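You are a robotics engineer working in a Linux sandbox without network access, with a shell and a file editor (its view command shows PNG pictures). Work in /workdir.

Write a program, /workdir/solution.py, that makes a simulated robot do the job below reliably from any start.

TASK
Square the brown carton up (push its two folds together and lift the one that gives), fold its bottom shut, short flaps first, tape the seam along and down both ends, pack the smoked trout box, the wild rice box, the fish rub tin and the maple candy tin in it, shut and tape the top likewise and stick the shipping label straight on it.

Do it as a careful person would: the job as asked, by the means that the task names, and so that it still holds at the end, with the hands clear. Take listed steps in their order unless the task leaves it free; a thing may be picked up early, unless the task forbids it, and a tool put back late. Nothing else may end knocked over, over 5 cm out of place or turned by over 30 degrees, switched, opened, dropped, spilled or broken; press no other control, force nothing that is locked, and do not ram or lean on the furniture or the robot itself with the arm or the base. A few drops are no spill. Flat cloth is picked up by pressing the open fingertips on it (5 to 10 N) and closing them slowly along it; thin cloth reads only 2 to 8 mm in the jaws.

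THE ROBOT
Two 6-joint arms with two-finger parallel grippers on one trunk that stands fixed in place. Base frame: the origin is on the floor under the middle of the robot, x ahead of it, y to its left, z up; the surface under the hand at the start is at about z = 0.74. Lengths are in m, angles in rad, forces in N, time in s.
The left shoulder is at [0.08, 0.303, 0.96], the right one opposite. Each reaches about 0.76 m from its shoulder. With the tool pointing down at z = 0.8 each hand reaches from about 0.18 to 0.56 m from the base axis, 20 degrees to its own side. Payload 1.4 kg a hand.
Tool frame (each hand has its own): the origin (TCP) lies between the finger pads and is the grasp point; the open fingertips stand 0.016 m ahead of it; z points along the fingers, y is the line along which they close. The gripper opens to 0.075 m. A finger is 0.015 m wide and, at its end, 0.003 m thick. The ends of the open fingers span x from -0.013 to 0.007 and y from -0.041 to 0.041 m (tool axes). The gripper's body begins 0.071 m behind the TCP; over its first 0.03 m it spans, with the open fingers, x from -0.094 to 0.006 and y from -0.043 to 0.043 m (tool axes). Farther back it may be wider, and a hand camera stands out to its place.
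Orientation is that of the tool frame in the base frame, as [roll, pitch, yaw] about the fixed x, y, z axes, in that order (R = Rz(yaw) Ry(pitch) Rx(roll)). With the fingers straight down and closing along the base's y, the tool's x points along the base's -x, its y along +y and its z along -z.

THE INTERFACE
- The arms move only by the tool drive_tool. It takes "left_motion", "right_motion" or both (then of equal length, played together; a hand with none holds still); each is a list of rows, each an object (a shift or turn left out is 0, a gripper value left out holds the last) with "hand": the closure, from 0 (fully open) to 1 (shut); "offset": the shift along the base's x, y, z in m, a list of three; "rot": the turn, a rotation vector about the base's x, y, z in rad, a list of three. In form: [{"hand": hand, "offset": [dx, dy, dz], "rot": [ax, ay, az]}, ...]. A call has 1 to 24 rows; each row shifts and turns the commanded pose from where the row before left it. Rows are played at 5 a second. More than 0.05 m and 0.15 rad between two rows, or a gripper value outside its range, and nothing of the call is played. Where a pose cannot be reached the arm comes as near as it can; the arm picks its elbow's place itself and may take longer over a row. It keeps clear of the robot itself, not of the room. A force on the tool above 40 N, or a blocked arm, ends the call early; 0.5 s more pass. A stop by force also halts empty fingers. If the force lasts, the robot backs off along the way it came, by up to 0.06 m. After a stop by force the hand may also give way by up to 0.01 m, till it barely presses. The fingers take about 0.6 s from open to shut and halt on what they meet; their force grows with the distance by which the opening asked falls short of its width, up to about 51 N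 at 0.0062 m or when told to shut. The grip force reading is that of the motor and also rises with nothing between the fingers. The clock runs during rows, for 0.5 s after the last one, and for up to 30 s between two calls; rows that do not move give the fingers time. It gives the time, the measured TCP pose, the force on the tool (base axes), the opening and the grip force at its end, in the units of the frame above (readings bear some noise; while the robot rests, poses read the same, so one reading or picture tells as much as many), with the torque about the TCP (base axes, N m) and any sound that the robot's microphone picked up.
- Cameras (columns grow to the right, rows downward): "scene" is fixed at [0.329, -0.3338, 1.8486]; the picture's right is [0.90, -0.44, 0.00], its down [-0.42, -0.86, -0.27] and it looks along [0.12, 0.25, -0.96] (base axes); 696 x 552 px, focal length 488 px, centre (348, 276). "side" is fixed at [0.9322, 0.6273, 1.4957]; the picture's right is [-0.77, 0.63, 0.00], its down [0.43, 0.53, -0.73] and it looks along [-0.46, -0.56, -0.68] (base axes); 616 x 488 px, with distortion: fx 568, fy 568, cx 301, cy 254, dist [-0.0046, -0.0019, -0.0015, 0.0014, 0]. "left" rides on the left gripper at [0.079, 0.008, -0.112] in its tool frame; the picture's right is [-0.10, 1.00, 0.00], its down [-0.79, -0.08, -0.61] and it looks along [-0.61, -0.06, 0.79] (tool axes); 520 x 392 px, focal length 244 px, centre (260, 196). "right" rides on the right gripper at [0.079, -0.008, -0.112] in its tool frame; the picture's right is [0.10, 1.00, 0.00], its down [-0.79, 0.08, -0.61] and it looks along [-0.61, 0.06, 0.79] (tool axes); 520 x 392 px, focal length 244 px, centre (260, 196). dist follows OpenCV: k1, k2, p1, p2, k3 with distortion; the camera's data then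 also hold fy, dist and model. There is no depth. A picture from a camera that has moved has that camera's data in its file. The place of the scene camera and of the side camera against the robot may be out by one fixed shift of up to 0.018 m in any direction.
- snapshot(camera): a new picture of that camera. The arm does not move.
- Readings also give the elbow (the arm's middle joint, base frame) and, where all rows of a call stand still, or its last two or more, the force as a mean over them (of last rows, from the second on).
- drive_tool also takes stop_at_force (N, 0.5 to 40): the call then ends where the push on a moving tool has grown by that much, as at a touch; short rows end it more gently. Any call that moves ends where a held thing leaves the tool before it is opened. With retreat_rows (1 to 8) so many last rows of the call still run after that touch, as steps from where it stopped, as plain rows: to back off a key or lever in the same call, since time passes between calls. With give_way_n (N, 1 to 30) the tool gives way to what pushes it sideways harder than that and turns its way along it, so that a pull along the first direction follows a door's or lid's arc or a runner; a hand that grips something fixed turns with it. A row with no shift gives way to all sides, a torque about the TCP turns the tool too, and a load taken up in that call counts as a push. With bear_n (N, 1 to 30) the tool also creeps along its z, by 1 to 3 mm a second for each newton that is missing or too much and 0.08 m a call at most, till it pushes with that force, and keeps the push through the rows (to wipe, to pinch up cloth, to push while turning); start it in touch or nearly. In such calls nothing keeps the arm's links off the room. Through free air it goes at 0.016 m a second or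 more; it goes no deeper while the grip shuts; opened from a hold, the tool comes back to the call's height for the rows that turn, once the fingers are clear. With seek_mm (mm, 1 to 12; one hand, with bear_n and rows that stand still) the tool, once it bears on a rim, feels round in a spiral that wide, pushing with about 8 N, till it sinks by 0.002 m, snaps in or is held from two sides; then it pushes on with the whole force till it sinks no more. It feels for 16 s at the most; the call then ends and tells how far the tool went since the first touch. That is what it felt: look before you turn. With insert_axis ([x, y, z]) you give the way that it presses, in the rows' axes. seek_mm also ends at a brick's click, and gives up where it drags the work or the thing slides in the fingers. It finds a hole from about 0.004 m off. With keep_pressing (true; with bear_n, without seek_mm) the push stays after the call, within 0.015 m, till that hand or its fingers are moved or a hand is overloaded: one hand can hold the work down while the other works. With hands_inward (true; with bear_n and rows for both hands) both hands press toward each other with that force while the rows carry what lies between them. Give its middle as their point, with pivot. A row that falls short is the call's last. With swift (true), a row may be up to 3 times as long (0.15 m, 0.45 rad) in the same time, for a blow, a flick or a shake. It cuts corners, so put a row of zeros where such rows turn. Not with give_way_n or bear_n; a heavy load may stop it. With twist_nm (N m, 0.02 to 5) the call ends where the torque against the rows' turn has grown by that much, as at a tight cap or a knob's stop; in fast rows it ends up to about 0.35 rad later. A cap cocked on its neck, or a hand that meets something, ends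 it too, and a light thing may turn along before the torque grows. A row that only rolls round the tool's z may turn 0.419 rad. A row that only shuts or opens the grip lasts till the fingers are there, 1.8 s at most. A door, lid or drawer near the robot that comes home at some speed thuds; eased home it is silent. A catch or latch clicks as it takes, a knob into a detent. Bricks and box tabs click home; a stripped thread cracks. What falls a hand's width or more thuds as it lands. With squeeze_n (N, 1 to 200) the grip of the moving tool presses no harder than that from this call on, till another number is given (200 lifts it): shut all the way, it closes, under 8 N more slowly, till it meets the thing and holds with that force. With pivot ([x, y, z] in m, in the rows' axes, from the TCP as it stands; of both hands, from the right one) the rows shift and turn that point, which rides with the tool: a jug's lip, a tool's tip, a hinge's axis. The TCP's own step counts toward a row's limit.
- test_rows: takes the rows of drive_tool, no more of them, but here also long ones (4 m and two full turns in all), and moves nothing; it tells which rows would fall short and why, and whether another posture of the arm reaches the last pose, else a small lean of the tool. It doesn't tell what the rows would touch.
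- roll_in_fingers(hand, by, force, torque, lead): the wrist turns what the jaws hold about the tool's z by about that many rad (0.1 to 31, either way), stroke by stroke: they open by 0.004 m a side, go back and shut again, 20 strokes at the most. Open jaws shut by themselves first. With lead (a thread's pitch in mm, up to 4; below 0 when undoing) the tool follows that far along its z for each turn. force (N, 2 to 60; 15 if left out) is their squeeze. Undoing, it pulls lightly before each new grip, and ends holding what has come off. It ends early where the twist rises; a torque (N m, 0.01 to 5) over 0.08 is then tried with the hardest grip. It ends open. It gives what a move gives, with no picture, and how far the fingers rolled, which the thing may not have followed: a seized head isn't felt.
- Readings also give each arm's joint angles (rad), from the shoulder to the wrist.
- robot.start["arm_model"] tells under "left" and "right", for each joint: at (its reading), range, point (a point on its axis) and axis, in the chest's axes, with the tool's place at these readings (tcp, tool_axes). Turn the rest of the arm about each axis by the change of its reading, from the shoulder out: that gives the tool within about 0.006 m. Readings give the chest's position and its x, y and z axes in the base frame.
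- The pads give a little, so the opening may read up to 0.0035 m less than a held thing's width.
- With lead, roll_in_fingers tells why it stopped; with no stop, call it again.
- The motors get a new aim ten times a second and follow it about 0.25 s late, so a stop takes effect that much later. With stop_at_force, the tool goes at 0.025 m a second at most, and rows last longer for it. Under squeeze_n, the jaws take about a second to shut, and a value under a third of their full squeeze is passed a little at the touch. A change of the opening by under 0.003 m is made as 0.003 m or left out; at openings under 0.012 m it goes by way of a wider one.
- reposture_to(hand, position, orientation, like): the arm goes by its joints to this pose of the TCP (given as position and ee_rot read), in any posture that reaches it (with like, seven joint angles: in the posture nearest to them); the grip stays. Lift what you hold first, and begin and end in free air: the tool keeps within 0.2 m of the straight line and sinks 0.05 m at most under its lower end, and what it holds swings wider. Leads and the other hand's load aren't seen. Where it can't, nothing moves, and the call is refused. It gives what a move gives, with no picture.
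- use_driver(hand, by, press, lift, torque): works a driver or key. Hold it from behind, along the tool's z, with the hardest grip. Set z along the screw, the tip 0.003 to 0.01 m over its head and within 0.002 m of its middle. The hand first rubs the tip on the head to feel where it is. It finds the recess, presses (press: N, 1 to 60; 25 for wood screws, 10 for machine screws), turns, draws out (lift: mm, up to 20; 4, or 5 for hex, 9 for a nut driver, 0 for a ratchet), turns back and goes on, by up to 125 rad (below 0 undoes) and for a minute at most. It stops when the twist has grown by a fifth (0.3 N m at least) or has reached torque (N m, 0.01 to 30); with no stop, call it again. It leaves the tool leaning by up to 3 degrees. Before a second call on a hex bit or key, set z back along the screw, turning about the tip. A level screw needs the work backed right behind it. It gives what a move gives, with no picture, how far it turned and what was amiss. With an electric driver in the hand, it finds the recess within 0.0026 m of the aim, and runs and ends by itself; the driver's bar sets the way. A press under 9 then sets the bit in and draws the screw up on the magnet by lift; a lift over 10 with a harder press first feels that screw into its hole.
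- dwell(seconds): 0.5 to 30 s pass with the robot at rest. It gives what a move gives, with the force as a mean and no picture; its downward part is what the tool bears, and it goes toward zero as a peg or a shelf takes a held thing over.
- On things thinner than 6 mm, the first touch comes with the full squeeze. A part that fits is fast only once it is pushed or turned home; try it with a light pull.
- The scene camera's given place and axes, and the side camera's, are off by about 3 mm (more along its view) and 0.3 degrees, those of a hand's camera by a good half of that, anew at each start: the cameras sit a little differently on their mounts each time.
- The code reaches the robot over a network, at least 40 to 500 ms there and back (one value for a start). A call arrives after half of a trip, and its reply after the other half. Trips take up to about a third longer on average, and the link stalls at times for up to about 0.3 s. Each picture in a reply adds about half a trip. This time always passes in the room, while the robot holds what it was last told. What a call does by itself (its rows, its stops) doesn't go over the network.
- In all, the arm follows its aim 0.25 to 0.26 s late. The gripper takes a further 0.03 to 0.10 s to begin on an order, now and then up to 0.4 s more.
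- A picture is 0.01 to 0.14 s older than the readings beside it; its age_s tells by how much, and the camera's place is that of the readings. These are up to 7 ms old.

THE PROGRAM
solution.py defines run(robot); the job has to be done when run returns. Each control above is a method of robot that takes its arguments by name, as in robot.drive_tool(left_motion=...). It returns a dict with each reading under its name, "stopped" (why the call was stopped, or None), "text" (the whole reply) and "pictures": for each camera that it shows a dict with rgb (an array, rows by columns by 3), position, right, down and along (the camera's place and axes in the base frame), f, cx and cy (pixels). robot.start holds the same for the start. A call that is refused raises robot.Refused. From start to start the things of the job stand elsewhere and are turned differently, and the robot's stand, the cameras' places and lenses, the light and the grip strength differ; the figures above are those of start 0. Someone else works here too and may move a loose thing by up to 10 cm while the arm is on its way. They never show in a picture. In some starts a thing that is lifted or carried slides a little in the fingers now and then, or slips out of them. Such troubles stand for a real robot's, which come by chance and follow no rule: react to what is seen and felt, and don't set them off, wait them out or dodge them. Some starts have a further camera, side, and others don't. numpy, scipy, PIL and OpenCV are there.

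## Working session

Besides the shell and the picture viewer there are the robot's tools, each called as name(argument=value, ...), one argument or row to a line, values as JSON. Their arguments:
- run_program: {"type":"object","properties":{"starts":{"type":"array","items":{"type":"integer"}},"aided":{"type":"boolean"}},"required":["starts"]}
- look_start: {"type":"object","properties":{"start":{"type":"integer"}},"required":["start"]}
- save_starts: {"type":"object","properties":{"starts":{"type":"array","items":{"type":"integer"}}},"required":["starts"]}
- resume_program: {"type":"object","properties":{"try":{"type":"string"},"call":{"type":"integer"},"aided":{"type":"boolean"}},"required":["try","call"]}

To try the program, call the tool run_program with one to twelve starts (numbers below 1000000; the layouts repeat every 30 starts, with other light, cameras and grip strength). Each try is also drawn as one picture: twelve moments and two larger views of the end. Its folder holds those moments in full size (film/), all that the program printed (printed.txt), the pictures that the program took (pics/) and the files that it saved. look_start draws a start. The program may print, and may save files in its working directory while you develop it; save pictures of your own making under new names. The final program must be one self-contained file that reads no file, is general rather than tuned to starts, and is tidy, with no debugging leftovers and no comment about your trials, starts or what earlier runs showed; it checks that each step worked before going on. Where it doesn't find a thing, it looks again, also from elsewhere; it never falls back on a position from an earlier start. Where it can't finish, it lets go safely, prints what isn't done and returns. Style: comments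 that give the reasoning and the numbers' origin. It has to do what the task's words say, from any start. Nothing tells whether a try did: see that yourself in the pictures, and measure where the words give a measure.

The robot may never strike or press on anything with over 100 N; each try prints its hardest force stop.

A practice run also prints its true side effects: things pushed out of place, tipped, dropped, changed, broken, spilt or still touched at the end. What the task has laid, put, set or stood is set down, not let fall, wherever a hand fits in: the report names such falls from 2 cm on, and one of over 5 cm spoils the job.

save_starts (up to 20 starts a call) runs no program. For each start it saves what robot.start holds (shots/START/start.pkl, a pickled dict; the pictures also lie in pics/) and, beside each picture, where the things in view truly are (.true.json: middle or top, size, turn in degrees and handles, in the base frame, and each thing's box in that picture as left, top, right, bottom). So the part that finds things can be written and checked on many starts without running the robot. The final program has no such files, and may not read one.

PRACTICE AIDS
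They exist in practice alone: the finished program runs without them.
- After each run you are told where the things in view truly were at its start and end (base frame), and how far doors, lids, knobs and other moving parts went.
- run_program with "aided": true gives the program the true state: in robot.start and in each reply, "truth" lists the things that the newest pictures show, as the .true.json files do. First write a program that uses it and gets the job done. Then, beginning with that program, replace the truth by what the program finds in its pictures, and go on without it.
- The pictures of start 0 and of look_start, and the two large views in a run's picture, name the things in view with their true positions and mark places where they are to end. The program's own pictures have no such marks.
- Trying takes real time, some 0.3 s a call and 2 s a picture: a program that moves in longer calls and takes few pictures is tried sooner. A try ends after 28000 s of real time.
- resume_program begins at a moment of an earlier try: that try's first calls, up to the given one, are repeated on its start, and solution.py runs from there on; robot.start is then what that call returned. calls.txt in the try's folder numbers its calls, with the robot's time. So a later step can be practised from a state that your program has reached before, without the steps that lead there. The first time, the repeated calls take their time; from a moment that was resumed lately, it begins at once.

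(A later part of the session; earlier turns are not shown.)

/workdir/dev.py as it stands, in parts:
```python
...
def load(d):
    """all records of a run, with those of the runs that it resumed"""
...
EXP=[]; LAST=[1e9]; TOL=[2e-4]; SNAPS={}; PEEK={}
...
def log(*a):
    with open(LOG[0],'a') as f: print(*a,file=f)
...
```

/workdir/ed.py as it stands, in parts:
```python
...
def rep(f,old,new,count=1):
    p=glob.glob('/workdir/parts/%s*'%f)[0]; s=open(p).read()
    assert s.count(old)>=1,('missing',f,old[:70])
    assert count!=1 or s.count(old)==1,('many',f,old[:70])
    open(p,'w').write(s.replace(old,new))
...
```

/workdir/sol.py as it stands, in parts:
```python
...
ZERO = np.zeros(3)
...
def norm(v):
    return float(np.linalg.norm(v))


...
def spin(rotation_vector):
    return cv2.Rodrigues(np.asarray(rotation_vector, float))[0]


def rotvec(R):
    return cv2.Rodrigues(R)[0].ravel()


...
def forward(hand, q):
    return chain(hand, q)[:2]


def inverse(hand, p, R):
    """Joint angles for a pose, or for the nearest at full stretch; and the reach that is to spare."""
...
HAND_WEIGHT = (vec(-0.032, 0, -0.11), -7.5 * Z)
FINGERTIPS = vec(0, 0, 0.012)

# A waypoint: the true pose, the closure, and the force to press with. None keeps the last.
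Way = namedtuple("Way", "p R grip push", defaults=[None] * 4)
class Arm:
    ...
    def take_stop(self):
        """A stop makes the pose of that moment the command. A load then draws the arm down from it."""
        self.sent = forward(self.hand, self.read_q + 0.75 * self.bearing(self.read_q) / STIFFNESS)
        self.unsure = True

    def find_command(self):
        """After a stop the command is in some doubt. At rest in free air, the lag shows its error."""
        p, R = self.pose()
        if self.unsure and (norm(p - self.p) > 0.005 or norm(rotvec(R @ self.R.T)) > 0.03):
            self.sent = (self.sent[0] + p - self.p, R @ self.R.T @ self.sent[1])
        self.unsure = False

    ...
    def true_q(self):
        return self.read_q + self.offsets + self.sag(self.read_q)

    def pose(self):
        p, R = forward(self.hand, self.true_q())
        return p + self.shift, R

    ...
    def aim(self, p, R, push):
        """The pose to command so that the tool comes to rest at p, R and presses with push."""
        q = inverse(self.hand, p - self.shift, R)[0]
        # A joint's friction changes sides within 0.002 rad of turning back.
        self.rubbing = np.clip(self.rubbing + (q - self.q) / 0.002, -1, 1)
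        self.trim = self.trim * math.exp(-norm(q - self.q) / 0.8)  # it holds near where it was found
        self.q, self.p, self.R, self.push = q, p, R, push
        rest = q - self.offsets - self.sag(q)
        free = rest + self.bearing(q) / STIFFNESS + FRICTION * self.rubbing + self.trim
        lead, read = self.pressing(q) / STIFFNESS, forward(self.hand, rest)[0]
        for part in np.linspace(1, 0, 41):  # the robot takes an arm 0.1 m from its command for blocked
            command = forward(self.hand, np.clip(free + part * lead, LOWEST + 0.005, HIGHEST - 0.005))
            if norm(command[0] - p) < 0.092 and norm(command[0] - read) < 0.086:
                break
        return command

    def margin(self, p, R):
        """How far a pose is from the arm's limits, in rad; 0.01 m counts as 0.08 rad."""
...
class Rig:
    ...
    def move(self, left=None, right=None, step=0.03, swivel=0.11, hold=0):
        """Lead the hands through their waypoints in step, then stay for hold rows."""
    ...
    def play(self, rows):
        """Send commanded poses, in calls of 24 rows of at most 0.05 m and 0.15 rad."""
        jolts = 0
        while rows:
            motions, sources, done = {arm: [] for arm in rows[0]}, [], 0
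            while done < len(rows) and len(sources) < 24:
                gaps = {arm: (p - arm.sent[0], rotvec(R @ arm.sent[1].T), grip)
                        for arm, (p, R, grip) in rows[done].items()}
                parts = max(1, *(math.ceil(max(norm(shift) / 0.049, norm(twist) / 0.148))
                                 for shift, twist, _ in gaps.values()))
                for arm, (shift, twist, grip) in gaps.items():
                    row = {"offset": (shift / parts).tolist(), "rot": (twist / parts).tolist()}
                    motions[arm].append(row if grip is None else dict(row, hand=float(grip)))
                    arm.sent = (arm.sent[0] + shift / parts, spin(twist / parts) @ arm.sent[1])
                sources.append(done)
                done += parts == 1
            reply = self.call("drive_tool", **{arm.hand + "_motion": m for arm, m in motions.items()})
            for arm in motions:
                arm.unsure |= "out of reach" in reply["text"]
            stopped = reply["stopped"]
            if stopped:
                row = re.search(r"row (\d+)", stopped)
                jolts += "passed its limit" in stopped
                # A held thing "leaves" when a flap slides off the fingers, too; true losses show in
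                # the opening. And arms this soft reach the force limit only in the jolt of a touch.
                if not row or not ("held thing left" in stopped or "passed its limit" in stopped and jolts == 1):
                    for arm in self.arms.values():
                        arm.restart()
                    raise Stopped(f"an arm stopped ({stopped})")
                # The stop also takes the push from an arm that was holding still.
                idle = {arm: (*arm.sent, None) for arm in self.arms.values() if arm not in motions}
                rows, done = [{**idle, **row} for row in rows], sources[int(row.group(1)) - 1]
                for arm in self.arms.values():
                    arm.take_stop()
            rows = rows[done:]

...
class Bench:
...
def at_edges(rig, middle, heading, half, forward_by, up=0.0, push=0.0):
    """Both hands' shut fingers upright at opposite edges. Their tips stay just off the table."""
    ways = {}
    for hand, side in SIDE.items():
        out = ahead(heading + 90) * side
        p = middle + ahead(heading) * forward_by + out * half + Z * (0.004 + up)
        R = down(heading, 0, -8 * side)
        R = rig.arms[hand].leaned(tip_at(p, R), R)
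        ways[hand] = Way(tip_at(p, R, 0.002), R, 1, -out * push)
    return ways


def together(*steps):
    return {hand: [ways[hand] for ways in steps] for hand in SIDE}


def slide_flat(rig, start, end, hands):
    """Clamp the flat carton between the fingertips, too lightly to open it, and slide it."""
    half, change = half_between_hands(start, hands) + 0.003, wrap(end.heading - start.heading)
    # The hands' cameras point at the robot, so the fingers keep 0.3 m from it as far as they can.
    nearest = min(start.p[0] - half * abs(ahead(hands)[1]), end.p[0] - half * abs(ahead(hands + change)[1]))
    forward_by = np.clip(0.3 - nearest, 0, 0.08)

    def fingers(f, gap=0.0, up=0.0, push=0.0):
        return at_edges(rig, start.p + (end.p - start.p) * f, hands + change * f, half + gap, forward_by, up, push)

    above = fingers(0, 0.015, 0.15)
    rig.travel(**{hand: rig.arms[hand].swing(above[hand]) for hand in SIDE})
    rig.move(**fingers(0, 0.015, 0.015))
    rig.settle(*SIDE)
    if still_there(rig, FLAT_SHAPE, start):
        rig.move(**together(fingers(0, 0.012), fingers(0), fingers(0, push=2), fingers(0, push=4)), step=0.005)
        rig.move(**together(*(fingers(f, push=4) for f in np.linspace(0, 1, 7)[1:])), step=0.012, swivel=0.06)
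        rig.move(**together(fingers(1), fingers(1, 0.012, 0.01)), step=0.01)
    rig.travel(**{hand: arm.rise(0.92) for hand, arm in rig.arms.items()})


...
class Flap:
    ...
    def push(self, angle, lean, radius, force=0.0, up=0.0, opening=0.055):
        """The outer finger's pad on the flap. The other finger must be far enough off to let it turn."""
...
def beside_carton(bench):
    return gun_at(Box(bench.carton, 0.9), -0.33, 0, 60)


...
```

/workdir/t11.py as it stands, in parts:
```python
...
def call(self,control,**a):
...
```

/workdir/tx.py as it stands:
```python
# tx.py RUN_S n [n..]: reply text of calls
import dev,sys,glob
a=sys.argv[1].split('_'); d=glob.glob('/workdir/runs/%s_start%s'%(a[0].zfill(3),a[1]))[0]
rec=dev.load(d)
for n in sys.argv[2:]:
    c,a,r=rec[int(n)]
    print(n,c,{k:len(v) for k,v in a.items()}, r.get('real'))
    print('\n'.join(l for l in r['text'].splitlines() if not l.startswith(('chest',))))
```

```bash
cd /workdir && cat devsol.py; echo ------; cat dev.py; echo -----; cat rp.py
```

```text
import sys; sys.path.insert(0,'/workdir')
import dev
def run(robot): dev.run(robot,STOP)
STOP=99
------
# Development harness: records every call, logs moves against the truth, replays records for resuming.
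import sys,os,pickle,traceback,copy,time,glob
import numpy as np, cv2
import sol
from sol import *
class Diverged(BaseException): pass
def pack_reply(r):
    r=dict(r)
    if r.get('pictures'): r['pictures']={k:dict(v,rgb=cv2.imencode('.png',np.asarray(v['rgb']),[cv2.IMWRITE_PNG_COMPRESSION,1])[1]) for k,v in r['pictures'].items()}
    return r
def unpack_reply(r):
    r=dict(r)
    if r.get('pictures'): r['pictures']={k:dict(v,rgb=cv2.imdecode(v['rgb'],1)) for k,v in r['pictures'].items()}
    return r
def load(d):
    """all records of a run, with those of the runs that it resumed"""
    out={}
    with open(d+'/rec.pkl','rb') as f:
        while True:
            try: x=pickle.load(f)
            except Exception: break
            if x[0]=='parent': out.update({n:v for n,v in load(x[1]).items() if n<=x[2]})
            else: out[x[0]]=x[1:]
    return out
def same(a,b):
    if isinstance(a,dict): return isinstance(b,dict) and a.keys()==b.keys() and all(same(a[k],b[k]) for k in a)
    if isinstance(a,list): return isinstance(b,list) and len(a)==len(b) and all(map(same,a,b))
    if isinstance(a,float): return abs(a-b)<TOL[0]
    return a==b
EXP=[]; LAST=[1e9]; TOL=[2e-4]; SNAPS={}; PEEK={}
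class Refused(Exception): pass
class Proxy:
    def __init__(s,robot,rec=None,upto=0,n=0,out=None):
        s.robot,s.rec,s.upto,s.n,s.out=robot,rec,upto,n,out; s.heard=''
        s.Refused=robot.Refused if robot else Refused
        s.start=unpack_reply(rec[0][2]) if rec else robot.start
        s.real=rec[upto][2].get('real',upto) if rec else 0; s.truth={}; s.time=0; s.note(s.start)
        if out and not rec: s.write((0,'start',{},pack_reply(s.start)))
    def peek(s,cam,name):
        s.real+=1
        try: cv2.imwrite('peek_%s_%s.png'%(name,cam),np.asarray(s.robot.snapshot(camera=cam)['pictures'][cam]['rgb'])[...,::-1])
        except s.Refused: s.real-=1
    def write(s,x):
        with open(s.out,'ab') as f: pickle.dump(x,f)
    def note(s,r):
        s.time=r.get('time',s.time); s.heard+=' '.join(l for l in r.get('text','').splitlines() if 'heard' in l)
        if 'truth' in r: s.truth={t['name'].replace('brown carton ',''):t for t in r['truth']}
    def __getattr__(s,c):
        if c not in('drive_tool','snapshot','dwell'): raise AttributeError(c)
        def f(**a):
            if s.n<s.upto:
                c0,a0,r=s.rec[s.n+1]
                if not s.robot and (c0!=c or not same(a0,a)): raise Diverged()
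                r=unpack_reply(r)
            elif not s.robot or s.n>=LAST[0]: raise Diverged()
            else:
                r=getattr(s.robot,c)(**a); s.real+=1; s.write((s.n+1,c,a,dict(pack_reply(r),real=s.real)))
                for cam in SNAPS.get(s.n+1,()): s.peek(cam,'%d'%(s.n+1))
            s.n+=1; s.note(r); return r
        return f
LOG=['log.txt']
def log(*a):
    with open(LOG[0],'a') as f: print(*a,file=f)
def where(depth=2,skip=('move','play','travel','roll','call','look','wrapped','settle','park','let_go')):
    f=sys._getframe(depth); o=[]
    while f and len(o)<1:
        if f.f_code.co_filename.endswith(('sol.py','solution.py')) and f.f_code.co_name not in skip and f.f_code.co_name[0]!='<': o.append('%s:%d'%(f.f_code.co_name,f.f_lineno))
        f=f.f_back
    return '<'.join(o)
def mm(v): return ','.join('%d'%round(x*1e3) for x in v)
def carton(T):
    """true middle, heading"""
    if 'left wall' in T and 'right wall' in T:
        l,r=vec(*T['left wall']['centre']),vec(*T['right wall']['centre'])
        return (l+r)/2,wrap(heading_of(l-r)-90,180)
def state(T):
    c=carton(T); o=''
    if c: o='c %s h%.1f t%d w%.0f'%(mm(c[0]),c[1],T.get('brown carton',{}).get('tilt',-1),T['left wall']['now'])
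    for e in('bottom','top'):
        a=[T.get('%s %s flap'%(w,e),{}).get('now') for w in('left','right','front','back')]
        if any(x is not None and abs(x)>1.5 for x in a) and not all(x is None or abs(x-90)<1.5 for x in a): o+=' %s[%s]'%(e[0].upper(),' '.join('-' if x is None else '%.0f'%x for x in a))
    return o
def thing(T,n):
    t=T.get(n)
    return '%s y%d t%d'%(mm(t['handles'][0] if 'handles' in t else t['centre']),t['yaw'],t['tilt']) if t else '-'
def show(x):
    if isinstance(x,Place): return '%s h%.1f'%(mm(x.p[:2]),x.heading)
    if isinstance(x,(tuple,list,np.ndarray)): return '('+' '.join(map(show,x))+')'
    if isinstance(x,(float,np.floating)): return '%.3g'%x
    return str(x)
def instrument(px):
    M=Rig.move; last=['']
    def wrapped(self,left=None,right=None,*a,**k):
        if EXP and px.n>=px.upto:
            f=sys._getframe(1); L={}
            while f: L={**f.f_locals,**L}; f=f.f_back
            EXP.pop()(self,L); raise Diverged()
        n0=px.n; h0=len(px.heard)
        try: return M(self,left,right,*a,**k)
        finally:
            w=where(); o='%d %.0fs %s'%(px.n,px.time,w)+('*' if sys._getframe(1).f_code.co_name=='settle' else '')
            for h,ways in(('left',left),('right',right)):
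                if ways is not None: A=self.arms[h]; o+=' %s[%s r%.0f w%.1f]'%(h[0].upper(),mm(A.lag()),math.degrees(norm(rotvec(A.pose()[1]@A.R.T))),A.opening*1e3)+(' D%d'%(norm(A.sent[0]-A.pose()[0])*1e3) if norm(A.sent[0]-A.pose()[0])>.08 else '')
            s=state(px.truth)
            if any(k in w for k in('gun','set_down','lay_tape','tape_seam')): s+=' G '+thing(px.truth,'blue tape gun')
            if 'label' in w: s+=' Lb '+thing(px.truth,'shipping label')
            if any(k in w for k in('good','inside')): s+=' | '+' | '.join(thing(px.truth,g.name) for g in GOODS)
            if s!=last[0]: o+=' '+s
            if px.robot and px.n>px.upto:
                for key,cams in PEEK.items():
                    if w.startswith(key) and sys._getframe(1).f_code.co_name!='settle':
                        for cam in cams: px.peek(cam,'%d'%px.n)
            last[0]=s; log(o,px.heard[h0:].replace('\n',' ')[:60])
    Rig.move=wrapped
    def spy(name,true):
        F=getattr(sol,name)
        def wrapped(*a,**k):
            r=F(*a,**k); log('%d  = %s %s %s'%(px.n,name,show(r),true(*a))); return r
        setattr(sol,name,wrapped)
    spy('spot_good',lambda v,g,gun:'%s %s T %s'%(v.hand or'',g.name[:5],thing(px.truth,g.name)))
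    spy('spot_gun',lambda v:'%s T %s'%(v.hand or'',thing(px.truth,'blue tape gun')))
    spy('spot_label',lambda v:'%s T %s'%(v.hand or'',thing(px.truth,'shipping label')))
    def flat(v):
        t=px.truth.get('brown carton'); return 'T %s h%d'%(mm((vec(*t['centre'])-.08*ahead(t['yaw']+180))[:2]),wrap(t['yaw']+90)) if t else ''
    spy('spot_flat',flat); spy('fit_carton',lambda *a:'T '+state(px.truth))
    for n in('still_there',)+tuple(getattr(sol,n).__name__ for n in dir(sol) if n.startswith('is_') and n!='is_tin'): spy(n,lambda *a:'')
    def seat_true(rig):
        t=px.truth.get('blue tape gun')
        if not t: return ''
        p,R=rig.right.pose(); h=R.T@(vec(*t['handles'][0])-p); c=R.T@(vec(*t['centre'])-vec(*t['handles'][0]))
        return 'T h %s tilt %.1f'%(mm(h),-math.degrees(math.atan2(c[2],c[0])))
    spy('gun_seat',seat_true)
    TC=sol.tape_contrast
    def tc(*a):
        r=TC(*a); log('%d  = contrast %s'%(px.n,' '.join('%d'%(x*100) for x in r))); return r
    sol.tape_contrast=tc
    SH=sol.share
    def sh(*a):
        r=SH(*a); w=sys._getframe(1).f_code.co_name
        if w in('stick_label','is_labelled','still_there'): log('%d  = share %s %.3f'%(px.n,w,r))
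        return r
    sol.share=sh
    A=sol.adjust
    def adjust(views):
        key='/workdir/v/adj_%x.pkl'%int(sum(int(v.rgb[::7,::7].sum())*(i+1) for i,v in enumerate(views)))
        r=pickle.load(open(key,'rb')) if os.path.exists(key) else A(views); pickle.dump(r,open(key,'wb'))
        log('  = adjust miss %.2f scene %s'%(r[1],mm(r[0][0,:3])),*[np.degrees(r[0][i,6:12]).round(1) for i in(1,2)]); return r
    sol.adjust=adjust
def go(px,ck=None,stop=99,save=None,after=None):
    instrument(px)
    try:
        if ck: k0,px.n,rig,bench=pickle.load(open(ck,'rb')); rig.robot=px
        else: rig=Rig(px); k0=0; bench=survey(rig)
        for k,(name,step) in enumerate(STEPS):
            if k<k0: continue
            if save: rig.robot=None; pickle.dump((k,px.n,rig,bench),open(save,'wb')); rig.robot=px
            if k>=stop: break
            log('== %d %s (call %d, %.0f s)'%(k,name,px.n,px.time)); step(rig,bench)
        else: rig.park(*SIDE)
        if after: after(rig,bench)
        log('== END',px.n,px.time); ok='ok'
    except Failed as e:
        ok='FAILED %s @%s'%(e,' '.join('%s:%d'%(f.name,f.lineno) for f in traceback.extract_tb(e.__traceback__)[1:] if f.name not in('wrapped','move','play'))); log('==',px.n,ok)
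    except Exception: ok=traceback.format_exc()[-500:]; log(ok)
    if px.robot:
        print(px.n,ok[:200])
        if ok!='ok':
            for cam in('scene','side'):
                try: px.snapshot(camera=cam)
                except Exception: pass
def run(robot,stop=99,after=None,last=1e9):
    LAST[0]=last
    try: run1(robot,stop,after)
    except Diverged: pass
def run1(robot,stop,after):
    """resume/START.pkl, if there, says what to resume"""
    start=os.getcwd().split('_start')[-1]; cfg='/workdir/resume/%s.pkl'%start
    if robot.start['time']>0:
        parent,upto,ck=pickle.load(open(cfg,'rb')); px=Proxy(robot,load(parent),upto,out='rec.pkl'); px.write(('parent',parent,upto)); go(px,ck,stop,after=after)
    else: go(Proxy(robot,out='rec.pkl'),None,stop,after=after)
-----
# rp.py RUN[_startS] [N]: replay offline with the current sol.py up to the first changed call (or N); prepares resume/S.pkl; log in v/rp.log
import dev,sys,glob,pickle,os
a=sys.argv[1].split('_'); d=glob.glob('/workdir/runs/%s_start%s'%(a[0].zfill(3),a[1] if a[1:] else '*'))[0]; s=d.split('_start')[1]
rec=dev.load(d); N=int(sys.argv[2]) if sys.argv[2:] else max(rec)
if sys.argv[3:]: dev.TOL[0]=float(sys.argv[3])
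dev.LOG[0]='/workdir/v/rp%s.log'%s; open(dev.LOG[0],'w'); ck='/workdir/resume/ck%s.pkl'%s
if os.path.exists(ck): os.remove(ck)
px=dev.Proxy(None,rec,N)
try: dev.go(px,save=ck); print('program ended at',px.n)
except dev.Diverged:
    import traceback; print('stops in',' '.join('%s:%d'%(f.name,f.lineno) for f in traceback.extract_tb(sys.exc_info()[2]) if f.filename.endswith('sol.py')))
pickle.dump((d,px.n,ck if os.path.exists(ck) else None),open('/workdir/resume/%s.pkl'%s,'wb')); print(os.path.basename(d),'n',px.n,'of',max(rec),'-> resume call',rec[px.n][2].get('real',px.n))
```

```bash
cd /workdir && ./py rp.py 096_12 241 && cat > solution.py <<'E'
import sys; sys.path.insert(0,'/workdir')
import dev
from dev import *
def exp(rig,L):
    A=rig.right; bench=L['bench']; goal=beside_carton(bench)
    def raw(rows,name,**k):
        r=rig.call('drive_tool',right_motion=[{'offset':[0,0,float(z)]} for z in rows],**k)
        A.sent=(A.sent[0]+Z*sum(rows),A.sent[1])
        p,R=A.pose(); q=inverse('right',*A.sent)[0]
        print(name,'STOP' if r['stopped'] else 'ok',(r['stopped'] or '')[11:18],'gap %.3f read %.3f rot %.3f'%(norm(A.sent[0]-p),norm(A.sent[0]-A.read_pose[0]),norm(rotvec(A.sent[1]@R.T))),(q-A.read_q).round(3),r['right_contact_force'],r['right_wrist_torque'],'z %.3f'%p[2],'t %.1f'%r['time'])
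        if r['stopped']:
            A.take_stop(); back()
    def back():
        for _ in range(4):
            try:
                rig.move(right=goal._replace(p=goal.p+Z*.02),step=.02,swivel=.08); rig.move(right=goal,step=.02,swivel=.08); A.find_command(); return
            except Stopped as e: print(' back',str(e)[15:40])
    back()
    raw([0],'still')
    for name,tail in (('plain',[]),('z1',[0]),('z3',[0]*3),('rel5',[0,-.005]),('rel10',[0,-.01]),('rel10b',[-.01]),('plain',[])):
        raw([-.02,-.02],'down'); raw([.02,.02]+tail,name); raw([0],'still')
        rig.move(right=goal)
    for name,k in (('saf',dict(stop_at_force=40)),('swift',dict(swift=True))):
        raw([-.02,-.02],'down'); raw([.02,.02],name,**k); rig.move(right=goal)
def run(robot):
    dev.EXP.append(exp); dev.run(robot,99)
E
```

```text
stops in tape_bottom:1917 tape_seam:1903 use_gun:1861 lay_tape:1834 move:318 play:336 call:292
096_start12 n 241 of 321 -> resume call 241
```

resume_program(
  try="096_start12",
  call=241,
  aided=true,
)

```text
start 12: the program ran to its end; ended at 619 s after 61 calls; force stops 0; side effects: post gun is still touched; picture: runs/097_start12/film.png
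truly, at the start (base frame, m): brown carton middle [0.43, 0.05, 0.742], turned -90.0 degrees; smoked trout box middle [0.292, 0.349, 0.754], turned 48.0 degrees; brown carton inside top [0.385, 0.05, 0.823], turned -90.0 degrees; wild rice box middle [0.604, 0.256, 0.758], turned -47.0 degrees; fish rub tin middle [0.402, 0.338, 0.759], turned 66.0 degrees; maple candy tin middle [0.419, 0.21, 0.759], turned -169.0 degrees; shipping label middle [0.435, -0.48, 0.815], turned -90.0 degrees; brown carton back bottom flap middle [0.339, -0.11, 0.751], turned to 0.0 degrees (shut 90.0, open 0.0); brown carton right bottom flap middle [0.343, -0.14, 0.745], turned to -0.0 degrees (shut 90.0, open 0.0); brown carton front bottom flap middle [0.339, 0.05, 0.742], turned to 0.0 degrees (shut 90.0, open 0.0); brown carton left bottom flap middle [0.343, 0.08, 0.748], turned to 0.0 degrees (shut 90.0, open 0.0); brown carton back wall middle [0.43, -0.11, 0.751], turned to 178.0 degrees (shut 90.0, open 0.0); brown carton right wall middle [0.43, -0.14, 0.745], turned to 2.0 degrees (shut 90.0, open 0.0); brown carton left wall middle [0.43, 0.08, 0.748], turned to 2.0 degrees (shut 90.0, open 0.0); brown carton back top flap middle [0.521, -0.11, 0.751], turned to 0.0 degrees (shut 90.0, open 0.0); brown carton right top flap middle [0.517, -0.14, 0.745], turned to -0.0 degrees (shut 90.0, open 0.0)
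truly, at the end (base frame, m): brown carton middle [0.365, -0.067, 0.871], turned -90.0 degrees; smoked trout box middle [0.292, 0.349, 0.754], turned 48.0 degrees; brown carton inside top [0.447, -0.068, 0.916], turned -90.0 degrees; wild rice box middle [0.517, 0.36, 0.758], turned -1.0 degrees; fish rub tin middle [0.402, 0.338, 0.759], turned 66.0 degrees; maple candy tin middle [0.428, 0.429, 0.759], turned -169.0 degrees; shipping label middle [0.435, -0.48, 0.815], turned -90.0 degrees; blue tape gun middle [0.426, -0.404, 1.016], turned -101.0 degrees; brown carton right wall middle [0.446, -0.18, 0.871], turned to 89.7 degrees (shut 90.0, open 0.0); brown carton right bottom flap middle [0.446, -0.139, 0.916], turned to 93.8 degrees (shut 90.0, open 0.0); label feeder middle [0.461, -0.48, 0.777], turned -90.0 degrees; brown carton front bottom flap middle [0.397, -0.068, 0.947], turned to 52.3 degrees (shut 90.0, open 0.0); brown carton right top flap middle [0.446, -0.18, 0.784], turned to 0.0 degrees (shut 90.0, open 0.0); brown carton back bottom flap middle [0.496, -0.069, 0.947], turned to 52.8 degrees (shut 90.0, open 0.0); brown carton back wall middle [0.529, -0.069, 0.871], turned to 90.3 degrees (shut 90.0, open 0.0); brown carton left bottom flap middle [0.447, 0.003, 0.92], turned to 87.5 degrees (shut 90.0, open 0.0)
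truly, parts that move: brown carton back bottom flap turns from 90 (shut) to 0 (open) degrees: 0 at the start, -18.5 to 90.6 on the way, 52.8 at the end; brown carton right bottom flap turns from 90 (shut) to 0 (open) degrees: -0 at the start, -0 to 155.9 on the way, 93.8 at the end; brown carton front bottom flap turns from 90 (shut) to 0 (open) degrees: 0 at the start, -0.1 to 90.3 on the way, 52.3 at the end; brown carton left bottom flap turns from 90 (shut) to 0 (open) degrees: 0 at the start, -5.8 to 126 on the way, 87.5 at the end; brown carton back wall turns from 90 (shut) to 0 (open) degrees: 178 at the start, 45 to 178 on the way, 90.3 at the end; brown carton right wall turns from 90 (shut) to 0 (open) degrees: 2 at the start, 2 to 135 on the way, 89.7 at the end; brown carton left wall turns from 90 (shut) to 0 (open) degrees: 2 at the start, 2 to 135 on the way, 90.5 at the end; brown carton back top flap turns from 90 (shut) to 0 (open) degrees: 0 at the start, -1.8 to 2.1 on the way, 0.3 at the end
 back (stopped in row 1 (right 
 back (stopped in row 1 (right 
 back (stopped in row 3 (right 
 back (stopped in row 2 (right 
still ok  gap 0.063 read 0.034 rot 0.234 [-0.002 -0.014 -0.02  -0.078  0.004 -0.017] [-0.8, 0.9, -2.5] [0.16, -0.02, 0.02] z 1.056 t 510.5
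down STOP row 2 ( gap 0.085 read 0.059 rot 0.332 [ 0.    -0.03  -0.027 -0.146 -0.008 -0.044] [-0.9, 0.4, -1.8] [0.16, -0.16, -0.04] z 0.993 t 512.3
 back (stopped in row 1 (right 
 back (stopped in row 4 (right 
 back (stopped in row 1 (right 
 back (stopped in row 1 (right 
plain ok  gap 0.075 read 0.046 rot 0.248 [-0.004 -0.025 -0.049 -0.053  0.007 -0.016] [1.2, -0.6, -6.3] [0.11, -0.13, -0.02] z 1.068 t 524.6
still ok  gap 0.075 read 0.045 rot 0.248 [-0.004 -0.026 -0.048 -0.053  0.005 -0.016] [0.6, -0.8, -5.4] [0.14, -0.12, 0.03] z 1.068 t 525.6
down STOP row 2 ( gap 0.104 read 0.076 rot 0.399 [ 0.005 -0.031 -0.031 -0.205 -0.007 -0.052] [-0.4, -0.2, -2.7] [0.16, -0.07, 0.01] z 1.014 t 528.5
 back (stopped in row 1 (right 
 back (stopped in row 3 (right 
 back (stopped in row 2 (right 
 back (stopped in row 2 (right 
z1 ok  gap 0.076 read 0.046 rot 0.254 [-0.003 -0.025 -0.045 -0.063 -0.001 -0.017] [0.4, -0.1, -5.6] [0.18, -0.07, 0.05] z 1.084 t 538.6
still ok  gap 0.076 read 0.046 rot 0.253 [-0.004 -0.025 -0.045 -0.062  0.002 -0.017] [0.2, -0.7, -5.7] [0.18, -0.08, 0.01] z 1.085 t 539.6
The strip is cut short, because an arm stopped (stopped in row 2 (right hand): the arm was blocked; the commanded pose is now the measured one).
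The strip is cut short, because an arm stopped (stopped in row 24 (right hand): the arm was blocked; the commanded pose is now the measured one).
300 FAILED an arm stopped (stopped in row 7 (right hand): the arm was blocked; the commanded pose is now the measured one) @tape_bottom:1917 tape_seam:1903 use_gun:1870
```

```bash
cd /workdir && cat > t12.py <<'E'
import pickle,glob,numpy as np,subprocess
np.set_printoptions(precision=3,suppress=True,linewidth=200)
for f in sorted(glob.glob('v/lead_*.pkl')):
    rows=[r for r in pickle.load(open(f,'rb')) if r[1]=='right' and r[2] and not r[3]]
    rows.sort(key=lambda r:r[8][3])
    print(f[7:-4],[l for l in open('runs/%s/log.txt'%f[7:-4]) if 'adjust' in l][0].split('] ')[-1].strip())
    for r in rows[:3]: print('   ',r[0],r[10][:14],'pos %.3f %.3f rot %.3f %.3f'%r[4:8],r[8])
E
./py t12.py; ./py tx.py 096_12 242 283 286 | cut -c1-250 | grep -v "^left\|chest"
```

```text
096_start11 [ 0.6  0.6  0.3  0.6 -1.4 -2.5]
    597 use_gun:1870 pos 0.045 0.055 rot 0.161 0.198 [-0.004  0.01  -0.041 -0.116  0.009 -0.034]
    267 fetch_gun:1775 pos 0.052 0.062 rot 0.173 0.216 [ 0.007 -0.011 -0.042 -0.114 -0.011 -0.024]
    547 fetch_gun:1775 pos 0.055 0.065 rot 0.177 0.217 [ 0.01   0.006 -0.061 -0.113 -0.013 -0.022]
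096_start12 [ 0.2  0.7  0.7  3.6 -2.3 -0.4]
    286 use_gun:1870 pos 0.043 0.073 rot 0.174 0.286 [ 0.001 -0.005 -0.023 -0.124 -0.008 -0.04 ]
    245 use_gun:1870 pos 0.039 0.071 rot 0.144 0.259 [-0.006 -0.02  -0.018 -0.094  0.014 -0.029]
    318 use_gun:1864 pos 0.041 0.069 rot 0.142 0.257 [-0.    -0.017 -0.025 -0.092 -0.    -0.019]
096_start13 [-0.1  1.2  0.1  1.5  0.6  1.8]
    606 use_gun:1870 pos 0.044 0.062 rot 0.169 0.258 [ 0.009  0.001 -0.02  -0.141 -0.001 -0.03 ]
    482 fetch_gun:1775 pos 0.049 0.068 rot 0.181 0.272 [ 0.007 -0.019 -0.017 -0.138 -0.007 -0.022]
    607 use_gun:1870 pos 0.043 0.062 rot 0.171 0.262 [ 0.007 -0.    -0.019 -0.136  0.004 -0.036]
096_start17 [ 0.5  0.2  0.8 -0.2 -1.   0.9]
    573 lay_tape:1815 pos 0.035 0.043 rot 0.141 0.183 [-0.002 -0.001 -0.004 -0.136  0.001 -0.001]
    571 fetch_gun:1775 pos 0.052 0.063 rot 0.185 0.233 [-0.002 -0.017 -0.028 -0.132  0.002 -0.021]
    337 use_gun:1870 pos 0.041 0.052 rot 0.164 0.212 [-0.008 -0.014 -0.006 -0.131  0.013 -0.033]
096_start21 [ 0.2  0.5  0.6 -1.1  0.2  3.2]
    511 fetch_gun:1775 pos 0.041 0.046 rot 0.155 0.217 [ 0.001 -0.011 -0.014 -0.12  -0.007 -0.025]
    562 use_gun:1870 pos 0.042 0.048 rot 0.159 0.217 [-0.001 -0.01  -0.016 -0.119  0.014 -0.035]
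    512 fetch_gun:1775 pos 0.044 0.050 rot 0.157 0.215 [ 0.006 -0.009 -0.023 -0.119 -0.006 -0.019]
096_start24 [-0.1  1.2  0.2 -2.1  0.8  0.5]
    232 fetch_gun:1775 pos 0.048 0.047 rot 0.169 0.189 [ 0.011 -0.029 -0.015 -0.119 -0.013 -0.019]
    543 use_gun:1870 pos 0.045 0.045 rot 0.164 0.184 [ 0.003 -0.018 -0.022 -0.109  0.001 -0.035]
    542 use_gun:1870 pos 0.046 0.046 rot 0.161 0.181 [ 0.002 -0.018 -0.026 -0.106 -0.    -0.033]
096_start3 [-0.2  1.   0.4  0.2  0.9 -0.2]
    495 lay_tape:1815 pos 0.036 0.044 rot 0.140 0.194 [ 0.012 -0.008 -0.009 -0.122 -0.024 -0.001]
    512 lay_tape:1825 pos 0.055 0.065 rot 0.181 0.235 [ 0.009 -0.025 -0.036 -0.115  0.02   0.029]
    242 lay_tape:1825 pos 0.051 0.061 rot 0.170 0.226 [ 0.005 -0.017 -0.033 -0.115  0.015  0.023]
096_start7 [ 0.   1.3 -0.2  0.6  0.3  1.8]
    591 use_gun:1870 pos 0.041 0.052 rot 0.166 0.237 [-0.003 -0.003 -0.012 -0.136  0.001 -0.037]
    275 fetch_gun:1775 pos 0.040 0.050 rot 0.154 0.220 [ 0.01  -0.008 -0.007 -0.134 -0.015 -0.019]
    323 use_gun:1870 pos 0.041 0.052 rot 0.159 0.227 [-0.007 -0.015 -0.008 -0.127  0.012 -0.032]
096_start8 [ 0.5  0.7 -0.  -1.5 -1.4  1.2]
    573 use_gun:1870 pos 0.042 0.042 rot 0.167 0.192 [ 0.012 -0.007 -0.014 -0.133 -0.009 -0.029]
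    572 use_gun:1870 pos 0.042 0.042 rot 0.161 0.185 [ 0.008 -0.01  -0.012 -0.131 -0.002 -0.023]
    523 fetch_gun:1775 pos 0.048 0.048 rot 0.173 0.195 [ 0.01  -0.038 -0.007 -0.124 -0.017 -0.01 ]
096_start9 [-0.   0.7  0.5  0.5  0.4  3.5]
    509 fetch_gun:1775 pos 0.045 0.059 rot 0.167 0.255 [ 0.021 -0.017 -0.015 -0.126 -0.033 -0.026]
    557 use_gun:1870 pos 0.041 0.056 rot 0.158 0.244 [ 0.006 -0.021 -0.006 -0.12  -0.004 -0.033]
    558 use_gun:1870 pos 0.041 0.055 rot 0.159 0.250 [ 0.007 -0.021 -0.006 -0.118 -0.009 -0.035]
242 drive_tool {'right_motion': 24} 242
time: 500.8
right_position: [0.4167, -0.3737, 1.0651]
right_ee_rot: [-1.604, 1.084, -1.581]
right_contact_force: [-0.6, 0.0, -2.3]
right_wrist_torque: [0.14, -0.17, 0.0]
right_grip_width: 0.0217
right_grasp_force: 57.2
right_joint angles: [-0.284, -0.536, 0.0, 2.667, -0.545, 1.269, -0.492]
right_elbow: [-0.05, -0.268, 1.187]
right joints allow a turn about the tool's z of: [2.443, -1.396]
stops so far: 1
stopped in row 24 (right hand): the arm was blocked; the commanded pose is now the measured one
283 drive_tool {'left_motion': 5, 'right_motion': 5} 283
time: 585.2
right_position: [0.4548, -0.2925, 1.0558]
right_ee_rot: [2.066, 1.504, 2.129]
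right_contact_force: [0.0, -1.2, -2.3]
right_wrist_torque: [-0.08, -0.12, 0.08]
right_grip_width: 0.022
right_grasp_force: 56.5
right_joint angles: [-0.023, -0.37, 0.0, 2.585, -0.611, 1.484, 0.056]
right_elbow: [-0.0159, -0.298, 1.206]
right joints allow a turn about the tool's z of: [1.92, -2.094]
stops so far: 2
stopped in row 5 (right hand): the arm was blocked; the commanded pose is now the measured one
286 drive_tool {'right_motion': 7} 286
time: 593.4
right_position: [0.4396, -0.3911, 1.0994]
right_ee_rot: [-1.393, 1.009, -1.332]
right_contact_force: [-2.1, 1.3, -2.1]
right_wrist_torque: [0.21, 0.14, -0.06]
right_grip_width: 0.0217
right_grasp_force: 56.8
right_joint angles: [-0.377, -0.407, 0.0, 2.58, -0.707, 1.11, -0.508]
right_elbow: [-0.019, -0.2688, 1.202]
right joints allow a turn about the tool's z of: [2.443, -1.396]
stops so far: 2
```

```bash
cd /workdir && cat > solution.py <<'E'
import sys; sys.path.insert(0,'/workdir')
import dev
from dev import *
def exp(rig,L):
    A=rig.right; bench=L['bench']; goal=beside_carton(bench)
    def raw(qs,name,**k):
        rows=[]
        for q in qs:
            p,R=forward('right',q)
            n=max(1,math.ceil(max(norm(p-A.sent[0])/.049,norm(rotvec(R@A.sent[1].T))/.148)))
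            rows+=[{'offset':((p-A.sent[0])/n).tolist(),'rot':(rotvec(R@A.sent[1].T)/n).tolist()}]*n; A.sent=(p,R)
        r=rig.call('drive_tool',right_motion=rows,**k)
        p,R=A.pose()
        if r['stopped']:
            print(name,'STOP',r['stopped'][11:18],'of',len(rows)); A.take_stop(); home()
        elif name: print(name,'ok gap %.3f rot %.3f'%(norm(A.sent[0]-p),norm(rotvec(A.sent[1]@R.T))),(q-A.read_q).round(3),'true4 %.3f'%(q-A.true_q())[3],r['right_contact_force'],'t %.1f'%r['time'])
    q1=inverse('right',*A.sent)[0]
    for f in np.linspace(0,1,30): c=A.aim(A.p+(goal.p-A.p)*f,spin(rotvec(goal.R@A.R.T)*f)@A.R,ZERO)
    q0=inverse('right',*c)[0]; e=np.eye(6)
    def home(): raw([q0-.1*e[3]]*3+[q0+.05*e[3]]*2,'')
    raw([q1+(q0-.1*e[3]-q1)*f for f in np.linspace(0,1,16)]+[q0+.05*e[3]]*2,'there')
    up=-(e[1]+e[2])*.04
    for nm,pre in (('rise',-up),('fall',up)):
        for ease in (.03,.02,.01,0):
            raw([q0+pre+.1*e[3]]*2+[q0]*4+[q0+ease*e[3]],'%s %.2f'%(nm,ease))
    for k in (dict(twist_nm=5),dict(swift=True),dict(stop_at_force=40)):
        raw([q0-up+.1*e[3]]*2+[q0]*2,str(k),**k)
    raw([q0-up+.1*e[3]]*2+[q0]*1+[q0+.03*e[3]],'short1')
    raw([q0-up+.1*e[3]]*2+[q0]*2+[q0+.03*e[3]],'short2')
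    raw([q0-up+.1*e[3]]*2+[q0]*3+[q0+.03*e[3]],'short3')
    dev.LAST[0]=0
def run(robot):
    dev.EXP.append(exp); dev.run(robot,99)
E
```

```text
(no output)
```

resume_program(
  try="096_start12",
  call=241,
  aided=true,
)

```text
start 12: the program ran to its end; ended at 558 s after 23 calls; force stops 0; side effects: post carton back bottom is still touched; post carton front bottom is still touched; post gun is still touched; picture: runs/098_start12/film.png
truly, at the start (base frame, m): brown carton middle [0.43, 0.05, 0.742], turned -90.0 degrees; smoked trout box middle [0.292, 0.349, 0.754], turned 48.0 degrees; brown carton inside top [0.385, 0.05, 0.823], turned -90.0 degrees; wild rice box middle [0.604, 0.256, 0.758], turned -47.0 degrees; fish rub tin middle [0.402, 0.338, 0.759], turned 66.0 degrees; maple candy tin middle [0.419, 0.21, 0.759], turned -169.0 degrees; shipping label middle [0.435, -0.48, 0.815], turned -90.0 degrees; brown carton back bottom flap middle [0.339, -0.11, 0.751], turned to 0.0 degrees (shut 90.0, open 0.0); brown carton right bottom flap middle [0.343, -0.14, 0.745], turned to -0.0 degrees (shut 90.0, open 0.0); brown carton front bottom flap middle [0.339, 0.05, 0.742], turned to 0.0 degrees (shut 90.0, open 0.0); brown carton left bottom flap middle [0.343, 0.08, 0.748], turned to 0.0 degrees (shut 90.0, open 0.0); brown carton back wall middle [0.43, -0.11, 0.751], turned to 178.0 degrees (shut 90.0, open 0.0); brown carton right wall middle [0.43, -0.14, 0.745], turned to 2.0 degrees (shut 90.0, open 0.0); brown carton left wall middle [0.43, 0.08, 0.748], turned to 2.0 degrees (shut 90.0, open 0.0); brown carton back top flap middle [0.521, -0.11, 0.751], turned to 0.0 degrees (shut 90.0, open 0.0);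 brown carton right top flap middle [0.517, -0.14, 0.745], turned to -0.0 degrees (shut 90.0, open 0.0)
truly, at the end (base frame, m): brown carton middle [0.369, -0.121, 0.871], turned -88.0 degrees; smoked trout box middle [0.292, 0.349, 0.754], turned 48.0 degrees; brown carton inside top [0.451, -0.118, 0.916], turned -88.0 degrees; wild rice box middle [0.517, 0.36, 0.758], turned -1.0 degrees; fish rub tin middle [0.402, 0.338, 0.759], turned 66.0 degrees; maple candy tin middle [0.428, 0.429, 0.759], turned -169.0 degrees; shipping label middle [0.435, -0.48, 0.815], turned -90.0 degrees; brown carton left bottom flap middle [0.449, -0.046, 0.919], turned to 88.4 degrees (shut 90.0, open 0.0); blue tape gun middle [0.427, -0.407, 1.038], turned -92.0 degrees; brown carton back bottom flap middle [0.496, -0.115, 0.941], turned to 62.4 degrees (shut 90.0, open 0.0); brown carton front bottom flap middle [0.407, -0.119, 0.936], turned to 69.5 degrees (shut 90.0, open 0.0); brown carton left wall middle [0.448, -0.005, 0.871], turned to 90.6 degrees (shut 90.0, open 0.0); brown carton back wall middle [0.533, -0.114, 0.871], turned to 89.4 degrees (shut 90.0, open 0.0); brown carton right bottom flap middle [0.452, -0.189, 0.915], turned to 94.4 degrees (shut 90.0, open 0.0); brown carton left top flap middle [0.448, -0.005, 0.784], turned to 0.0 degrees (shut 90.0, open 0.0); brown carton right wall middle [0.454, -0.229, 0.871], turned to 90.6 degrees (shut 90.0, open 0.0)
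truly, parts that move: brown carton back bottom flap turns from 90 (shut) to 0 (open) degrees: 0 at the start, 0 to 90.3 on the way, 62.4 at the end; brown carton right bottom flap turns from 90 (shut) to 0 (open) degrees: -0 at the start, -0 to 94.5 on the way, 94.4 at the end; brown carton front bottom flap turns from 90 (shut) to 0 (open) degrees: 0 at the start, 0 to 90.3 on the way, 69.5 at the end; brown carton left bottom flap turns from 90 (shut) to 0 (open) degrees: 0 at the start, 0 to 90 on the way, 88.4 at the end; brown carton back wall turns from 90 (shut) to 0 (open) degrees: 178 at the start, 87.7 to 178 on the way, 89.4 at the end; brown carton right wall turns from 90 (shut) to 0 (open) degrees: 2 at the start, 2 to 90.7 on the way, 90.6 at the end; brown carton left wall turns from 90 (shut) to 0 (open) degrees: 2 at the start, 2 to 92.3 on the way, 90.6 at the end; brown carton back top flap turns from 90 (shut) to 0 (open) degrees: 0 at the start, 0 to 1.2 on the way, 1 at the end
there ok gap 0.069 rot 0.244 [-0.01  -0.018 -0.025 -0.076  0.012 -0.021] true4 -0.154 [0.9, 0.9, -2.0] t 500.7
rise 0.03 ok gap 0.080 rot 0.279 [-0.003 -0.024 -0.038 -0.092  0.002 -0.028] true4 -0.170 [0.7, -0.4, -9.5] t 503.1
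rise 0.02 STOP row 9 ( of 9
rise 0.01 STOP row 8 ( of 8
rise 0.00 STOP row 8 ( of 8
fall 0.03 ok gap 0.066 rot 0.229 [-0.006 -0.025 -0.025 -0.055  0.006 -0.023] true4 -0.134 [0.6, -0.1, -2.2] t 521.2
fall 0.02 ok gap 0.067 rot 0.238 [-0.002 -0.016 -0.023 -0.076  0.001 -0.021] true4 -0.154 [1.0, 1.0, -4.7] t 523.6
fall 0.01 STOP row 7 ( of 7
fall 0.00 ok gap 0.068 rot 0.248 [-0.    -0.017 -0.016 -0.09   0.001 -0.026] true4 -0.168 [0.4, 0.4, -3.1] t 531.0
{'twist_nm': 5} STOP row 6 ( of 6
{'swift': True} STOP row 5 ( of 5
{'stop_at_force': 40} STOP row 5 ( of 5
short1 STOP row 5 ( of 5
short2 ok gap 0.081 rot 0.271 [-0.004 -0.037 -0.042 -0.069  0.006 -0.023] true4 -0.147 [1.0, -0.9, -5.6] t 555.2
short3 ok gap 0.080 rot 0.271 [ 0.003 -0.032 -0.042 -0.071 -0.    -0.026] true4 -0.149 [1.0, 1.7, -5.7] t 557.6
```

```bash
cd /workdir && cat ed.py && cat > /tmp/e.py <<'E'
import sys; sys.path.insert(0,'/workdir')
from ed import *
f='20_motion'
rep(f,'''FINGERTIPS = vec(0, 0, 0.012)
''','''FINGERTIPS = vec(0, 0, 0.012)
LADEN_FRICTION = vec(0, 0.017, 0.015, 0.037, 0, 0)  # of the joints that lift, under the tape gun
''')
rep(f,'''        """The pose to command so that the tool comes to rest at p, R and presses with push."""
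''','''        """The pose to command so that the tool comes to rest at p, R and presses with push.

        The robot takes an arm for blocked that gets 0.1 m from its command, or that ends a call in
        free air 0.28 rad from it. Near that, a second command is given to end a call with. It
        leaves part of the load to the joints' friction.
        """
''')
rep(f,'''        for part in np.linspace(1, 0, 41):  # the robot takes an arm 0.1 m from its command for blocked
''','''        for part in np.linspace(1, 0, 41):
''')
rep(f,'''                break
        return command
''','''                break
        if not self.load[1] or norm(push) > 3 or norm(rotvec(command[1] @ R.T)) < 0.215:
            return command, None
        return command, forward(self.hand, free + lead + (LADEN_FRICTION > 0) * (LADEN_FRICTION - FRICTION * self.rubbing))
''')
rep(f,'''        jolts = 0
        while rows:
            motions, sources, done = {arm: [] for arm in rows[0]}, [], 0
            while done < len(rows) and len(sources) < 24:
                gaps = {arm: (p - arm.sent[0], rotvec(R @ arm.sent[1].T), grip)
                        for arm, (p, R, grip) in rows[done].items()}
                parts = max(1, *(math.ceil(max(norm(shift) / 0.049, norm(twist) / 0.148))
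                                 for shift, twist, _ in gaps.values()))
                for arm, (shift, twist, grip) in gaps.items():
                    row = {"offset": (shift / parts).tolist(), "rot": (twist / parts).tolist()}
                    motions[arm].append(row if grip is None else dict(row, hand=float(grip)))
                    arm.sent = (arm.sent[0] + shift / parts, spin(twist / parts) @ arm.sent[1])
                sources.append(done)
                done += parts == 1
''','''        def add(row, source):
            """Go as far towards the row as one row may; say whether that is all the way."""
            gaps = {arm: (p - arm.sent[0], rotvec(R @ arm.sent[1].T), grip) for arm, ((p, R), _, grip) in row.items()}
            parts = max(1, *(math.ceil(max(norm(shift) / 0.049, norm(twist) / 0.148)) for shift, twist, _ in gaps.values()))
            for arm, (shift, twist, grip) in gaps.items():
                step = {"offset": (shift / parts).tolist(), "rot": (twist / parts).tolist()}
                motions[arm].append(step if grip is None else dict(step, hand=float(grip)))
                arm.sent = (arm.sent[0] + shift / parts, spin(twist / parts) @ arm.sent[1])
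            sources.append(source)
            return parts == 1

        jolts = 0
        while rows:
            motions, sources, done = {arm: [] for arm in rows[0]}, [], 0
            easing = any(eased for row in rows for _, eased, _ in row.values())
            while done < len(rows) and len(sources) < 24 - 3 * easing:
                done += add(rows[done], done)
            last = rows[sources[-1]]
            if any(eased for _, eased, _ in last.values()):  # two rows to get there first
                for row in (last, last, {arm: (eased or pose, None, grip) for arm, (pose, eased, grip) in last.items()}):
                    add(row, sources[-1])
''')
rep(f,'''idle = {arm: (*arm.sent, None) for''','''idle = {arm: (arm.sent, None, None) for''')
rep(f,'''"""Send commanded poses, in calls of 24 rows of at most 0.05 m and 0.15 rad."""''','''"""Send rows of (command, eased command, grip), in calls of 24 rows of 0.05 m and 0.15 rad."""''')

f='60_clear'
rep(f,'''    """Both hands' shut fingers upright at opposite edges. Their tips stay just off the table."""''',
'''    """Both hands' shut fingers upright at opposite edges. The card is so low that they must brush the table."""''')
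rep(f,'''out * half + Z * (0.004 + up)''','''out * half + Z * up''')
rep(f,'''R, 1, -out * push)''','''R, 1, -out * push - Z * (0 if up else 1.2))''')
rep(f,'''    rig.move(**fingers(0, 0.015, 0.015))''','''    rig.move(**fingers(0, 0.015, 0.018))''')
rep(f,'''together(fingers(0, 0.012), fingers(0), fingers(0, push=2)''','''together(fingers(0, 0.012, 0.003), fingers(0, 0.008), fingers(0), fingers(0, push=2)''')
rep(f,'''fingers(1, 0.012, 0.01))''','''fingers(1, 0.012, 0.012))''')
E
./py /tmp/e.py && grep -n "aim(" parts/*
```

```text
# edit helper: rep('file prefix', old, new)
import glob
def rep(f,old,new,count=1):
    p=glob.glob('/workdir/parts/%s*'%f)[0]; s=open(p).read()
    assert s.count(old)>=1,('missing',f,old[:70])
    assert count!=1 or s.count(old)==1,('many',f,old[:70])
    open(p,'w').write(s.replace(old,new))
def between(f,a,b,new):
    """replace from the start of a up to the start of b"""
    p=glob.glob('/workdir/parts/%s*'%f)[0]; s=open(p).read(); i=s.index(a); j=s.index(b,i) if b else len(s)
    open(p,'w').write(s[:i]+new+s[j:])
parts/20_motion.py:79:    def aim(self, p, R, push):
parts/20_motion.py:169:                rows.append({arm: (*arm.aim(p + shift * f, spin(twist * f) @ R, push + extra * f), grip)
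```

```bash
cd /workdir && ./lg 096_3 522 540 | cut -c1-170; ./py tx.py 096_3 530 531 | cut -c1-250 | grep -v "^left\|chest"
```

```text
522 lay_tape:1837 R[0,1,-2 r2 w21.9] T[90 94 90 90] G 437,168,1023 y-87 t90 heard: rip, rip
523 lay_tape:1838 R[-1,0,5 r2 w21.9] G 433,214,1003 y-87 t90 
524 lay_tape:1839 R[1,-1,4 r1 w21.9] G 433,273,911 y-89 t91 
525 = gun_seat ((0.00487 0 -0.0105) -4.22) T h -55,-4,-3 tilt -1.1
526 lay_tape:1841 R[-2,-8,-5 r1 w21.9] G 431,267,860 y-89 t91 
527 lay_tape:1842 L[-1,1,0 r1] T[90 94 90 90] G 431,267,858 y-89 t91 
528 lay_tape:1845 L[2,0,7 r1] D96 
529 lay_tape:1846 R[-2,-2,-13 r1 w21.9] T[90 94 90 90] G 429,263,849 y-89 t90 
530 lay_tape:1847 R[5,-13,-10 r3 w21.9] T[90 94 90 90] G 437,252,852 y-91 t90 heard: rip
531 lay_tape:1848 R[0,0,0 r0 w21.9] T[90 94 90 90] G 439,252,834 y-91 t91 heard: rip, snap, rip
532 lay_tape:1851 L[1,4,-5 r2] G 439,252,834 y-92 t91 
533 use_gun:1864 R[1,-1,-24 r3 w21.9] G 439,250,931 y-92 t90 heard: snap
535 use_gun:1870 R[-1,-1,-8 r1 w21.9] T[90 94 90 90] G 450,-342,1114 y-82 t92 
536 set_down:1199 R[-5,-1,-7 r2 w21.9] T[90 94 90 90] G 257,-272,793 y-83 t1 
539 set_down:1201 R[0,-3,1 r1 w21.9] T[90 94 90 90] G 264,-273,769 y-85 t1 
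540 set_down:1202 R[1,-2,1 r1 w21.9] 
530 drive_tool {'right_motion': 4} 530
time: 1039.9
right_position: [0.4343, 0.1984, 0.8579]
right_ee_rot: [-1.574, 0.071, -1.634]
right_contact_force: [-0.9, 5.1, -6.8]
right_wrist_torque: [0.45, 0.03, 0.0]
right_grip_width: 0.0219
right_grasp_force: 51.2
right_joint angles: [1.206, 1.581, 0.0, 0.616, -0.614, 2.84, -1.487]
right_elbow: [0.161, -0.0349, 0.9571]
right joints allow a turn about the tool's z of: [3.491, -0.524]
heard: rip
531 drive_tool {'right_motion': 3} 531
time: 1041.4
right_position: [0.4348, 0.2017, 0.8356]
right_ee_rot: [-1.564, 0.147, -1.632]
right_contact_force: [-2.9, -5.6, -0.6]
right_wrist_torque: [0.29, -0.06, 0.06]
right_grip_width: 0.0219
right_grasp_force: 50.9
right_joint angles: [1.208, 1.735, 0.0, 0.389, -0.576, 2.84, -1.447]
right_elbow: [0.16, -0.0381, 0.917]
right joints allow a turn about the tool's z of: [3.491, 0.0]
the right forearm leant on something, up to 37 N
heard: rip, snap, rip
hardest press of base, trunk or arm so far: 35 N
stops so far: 1
stopped in row 3 (right hand): the arm was blocked (forearm on the robot's body); the commanded pose is now the measured one
```

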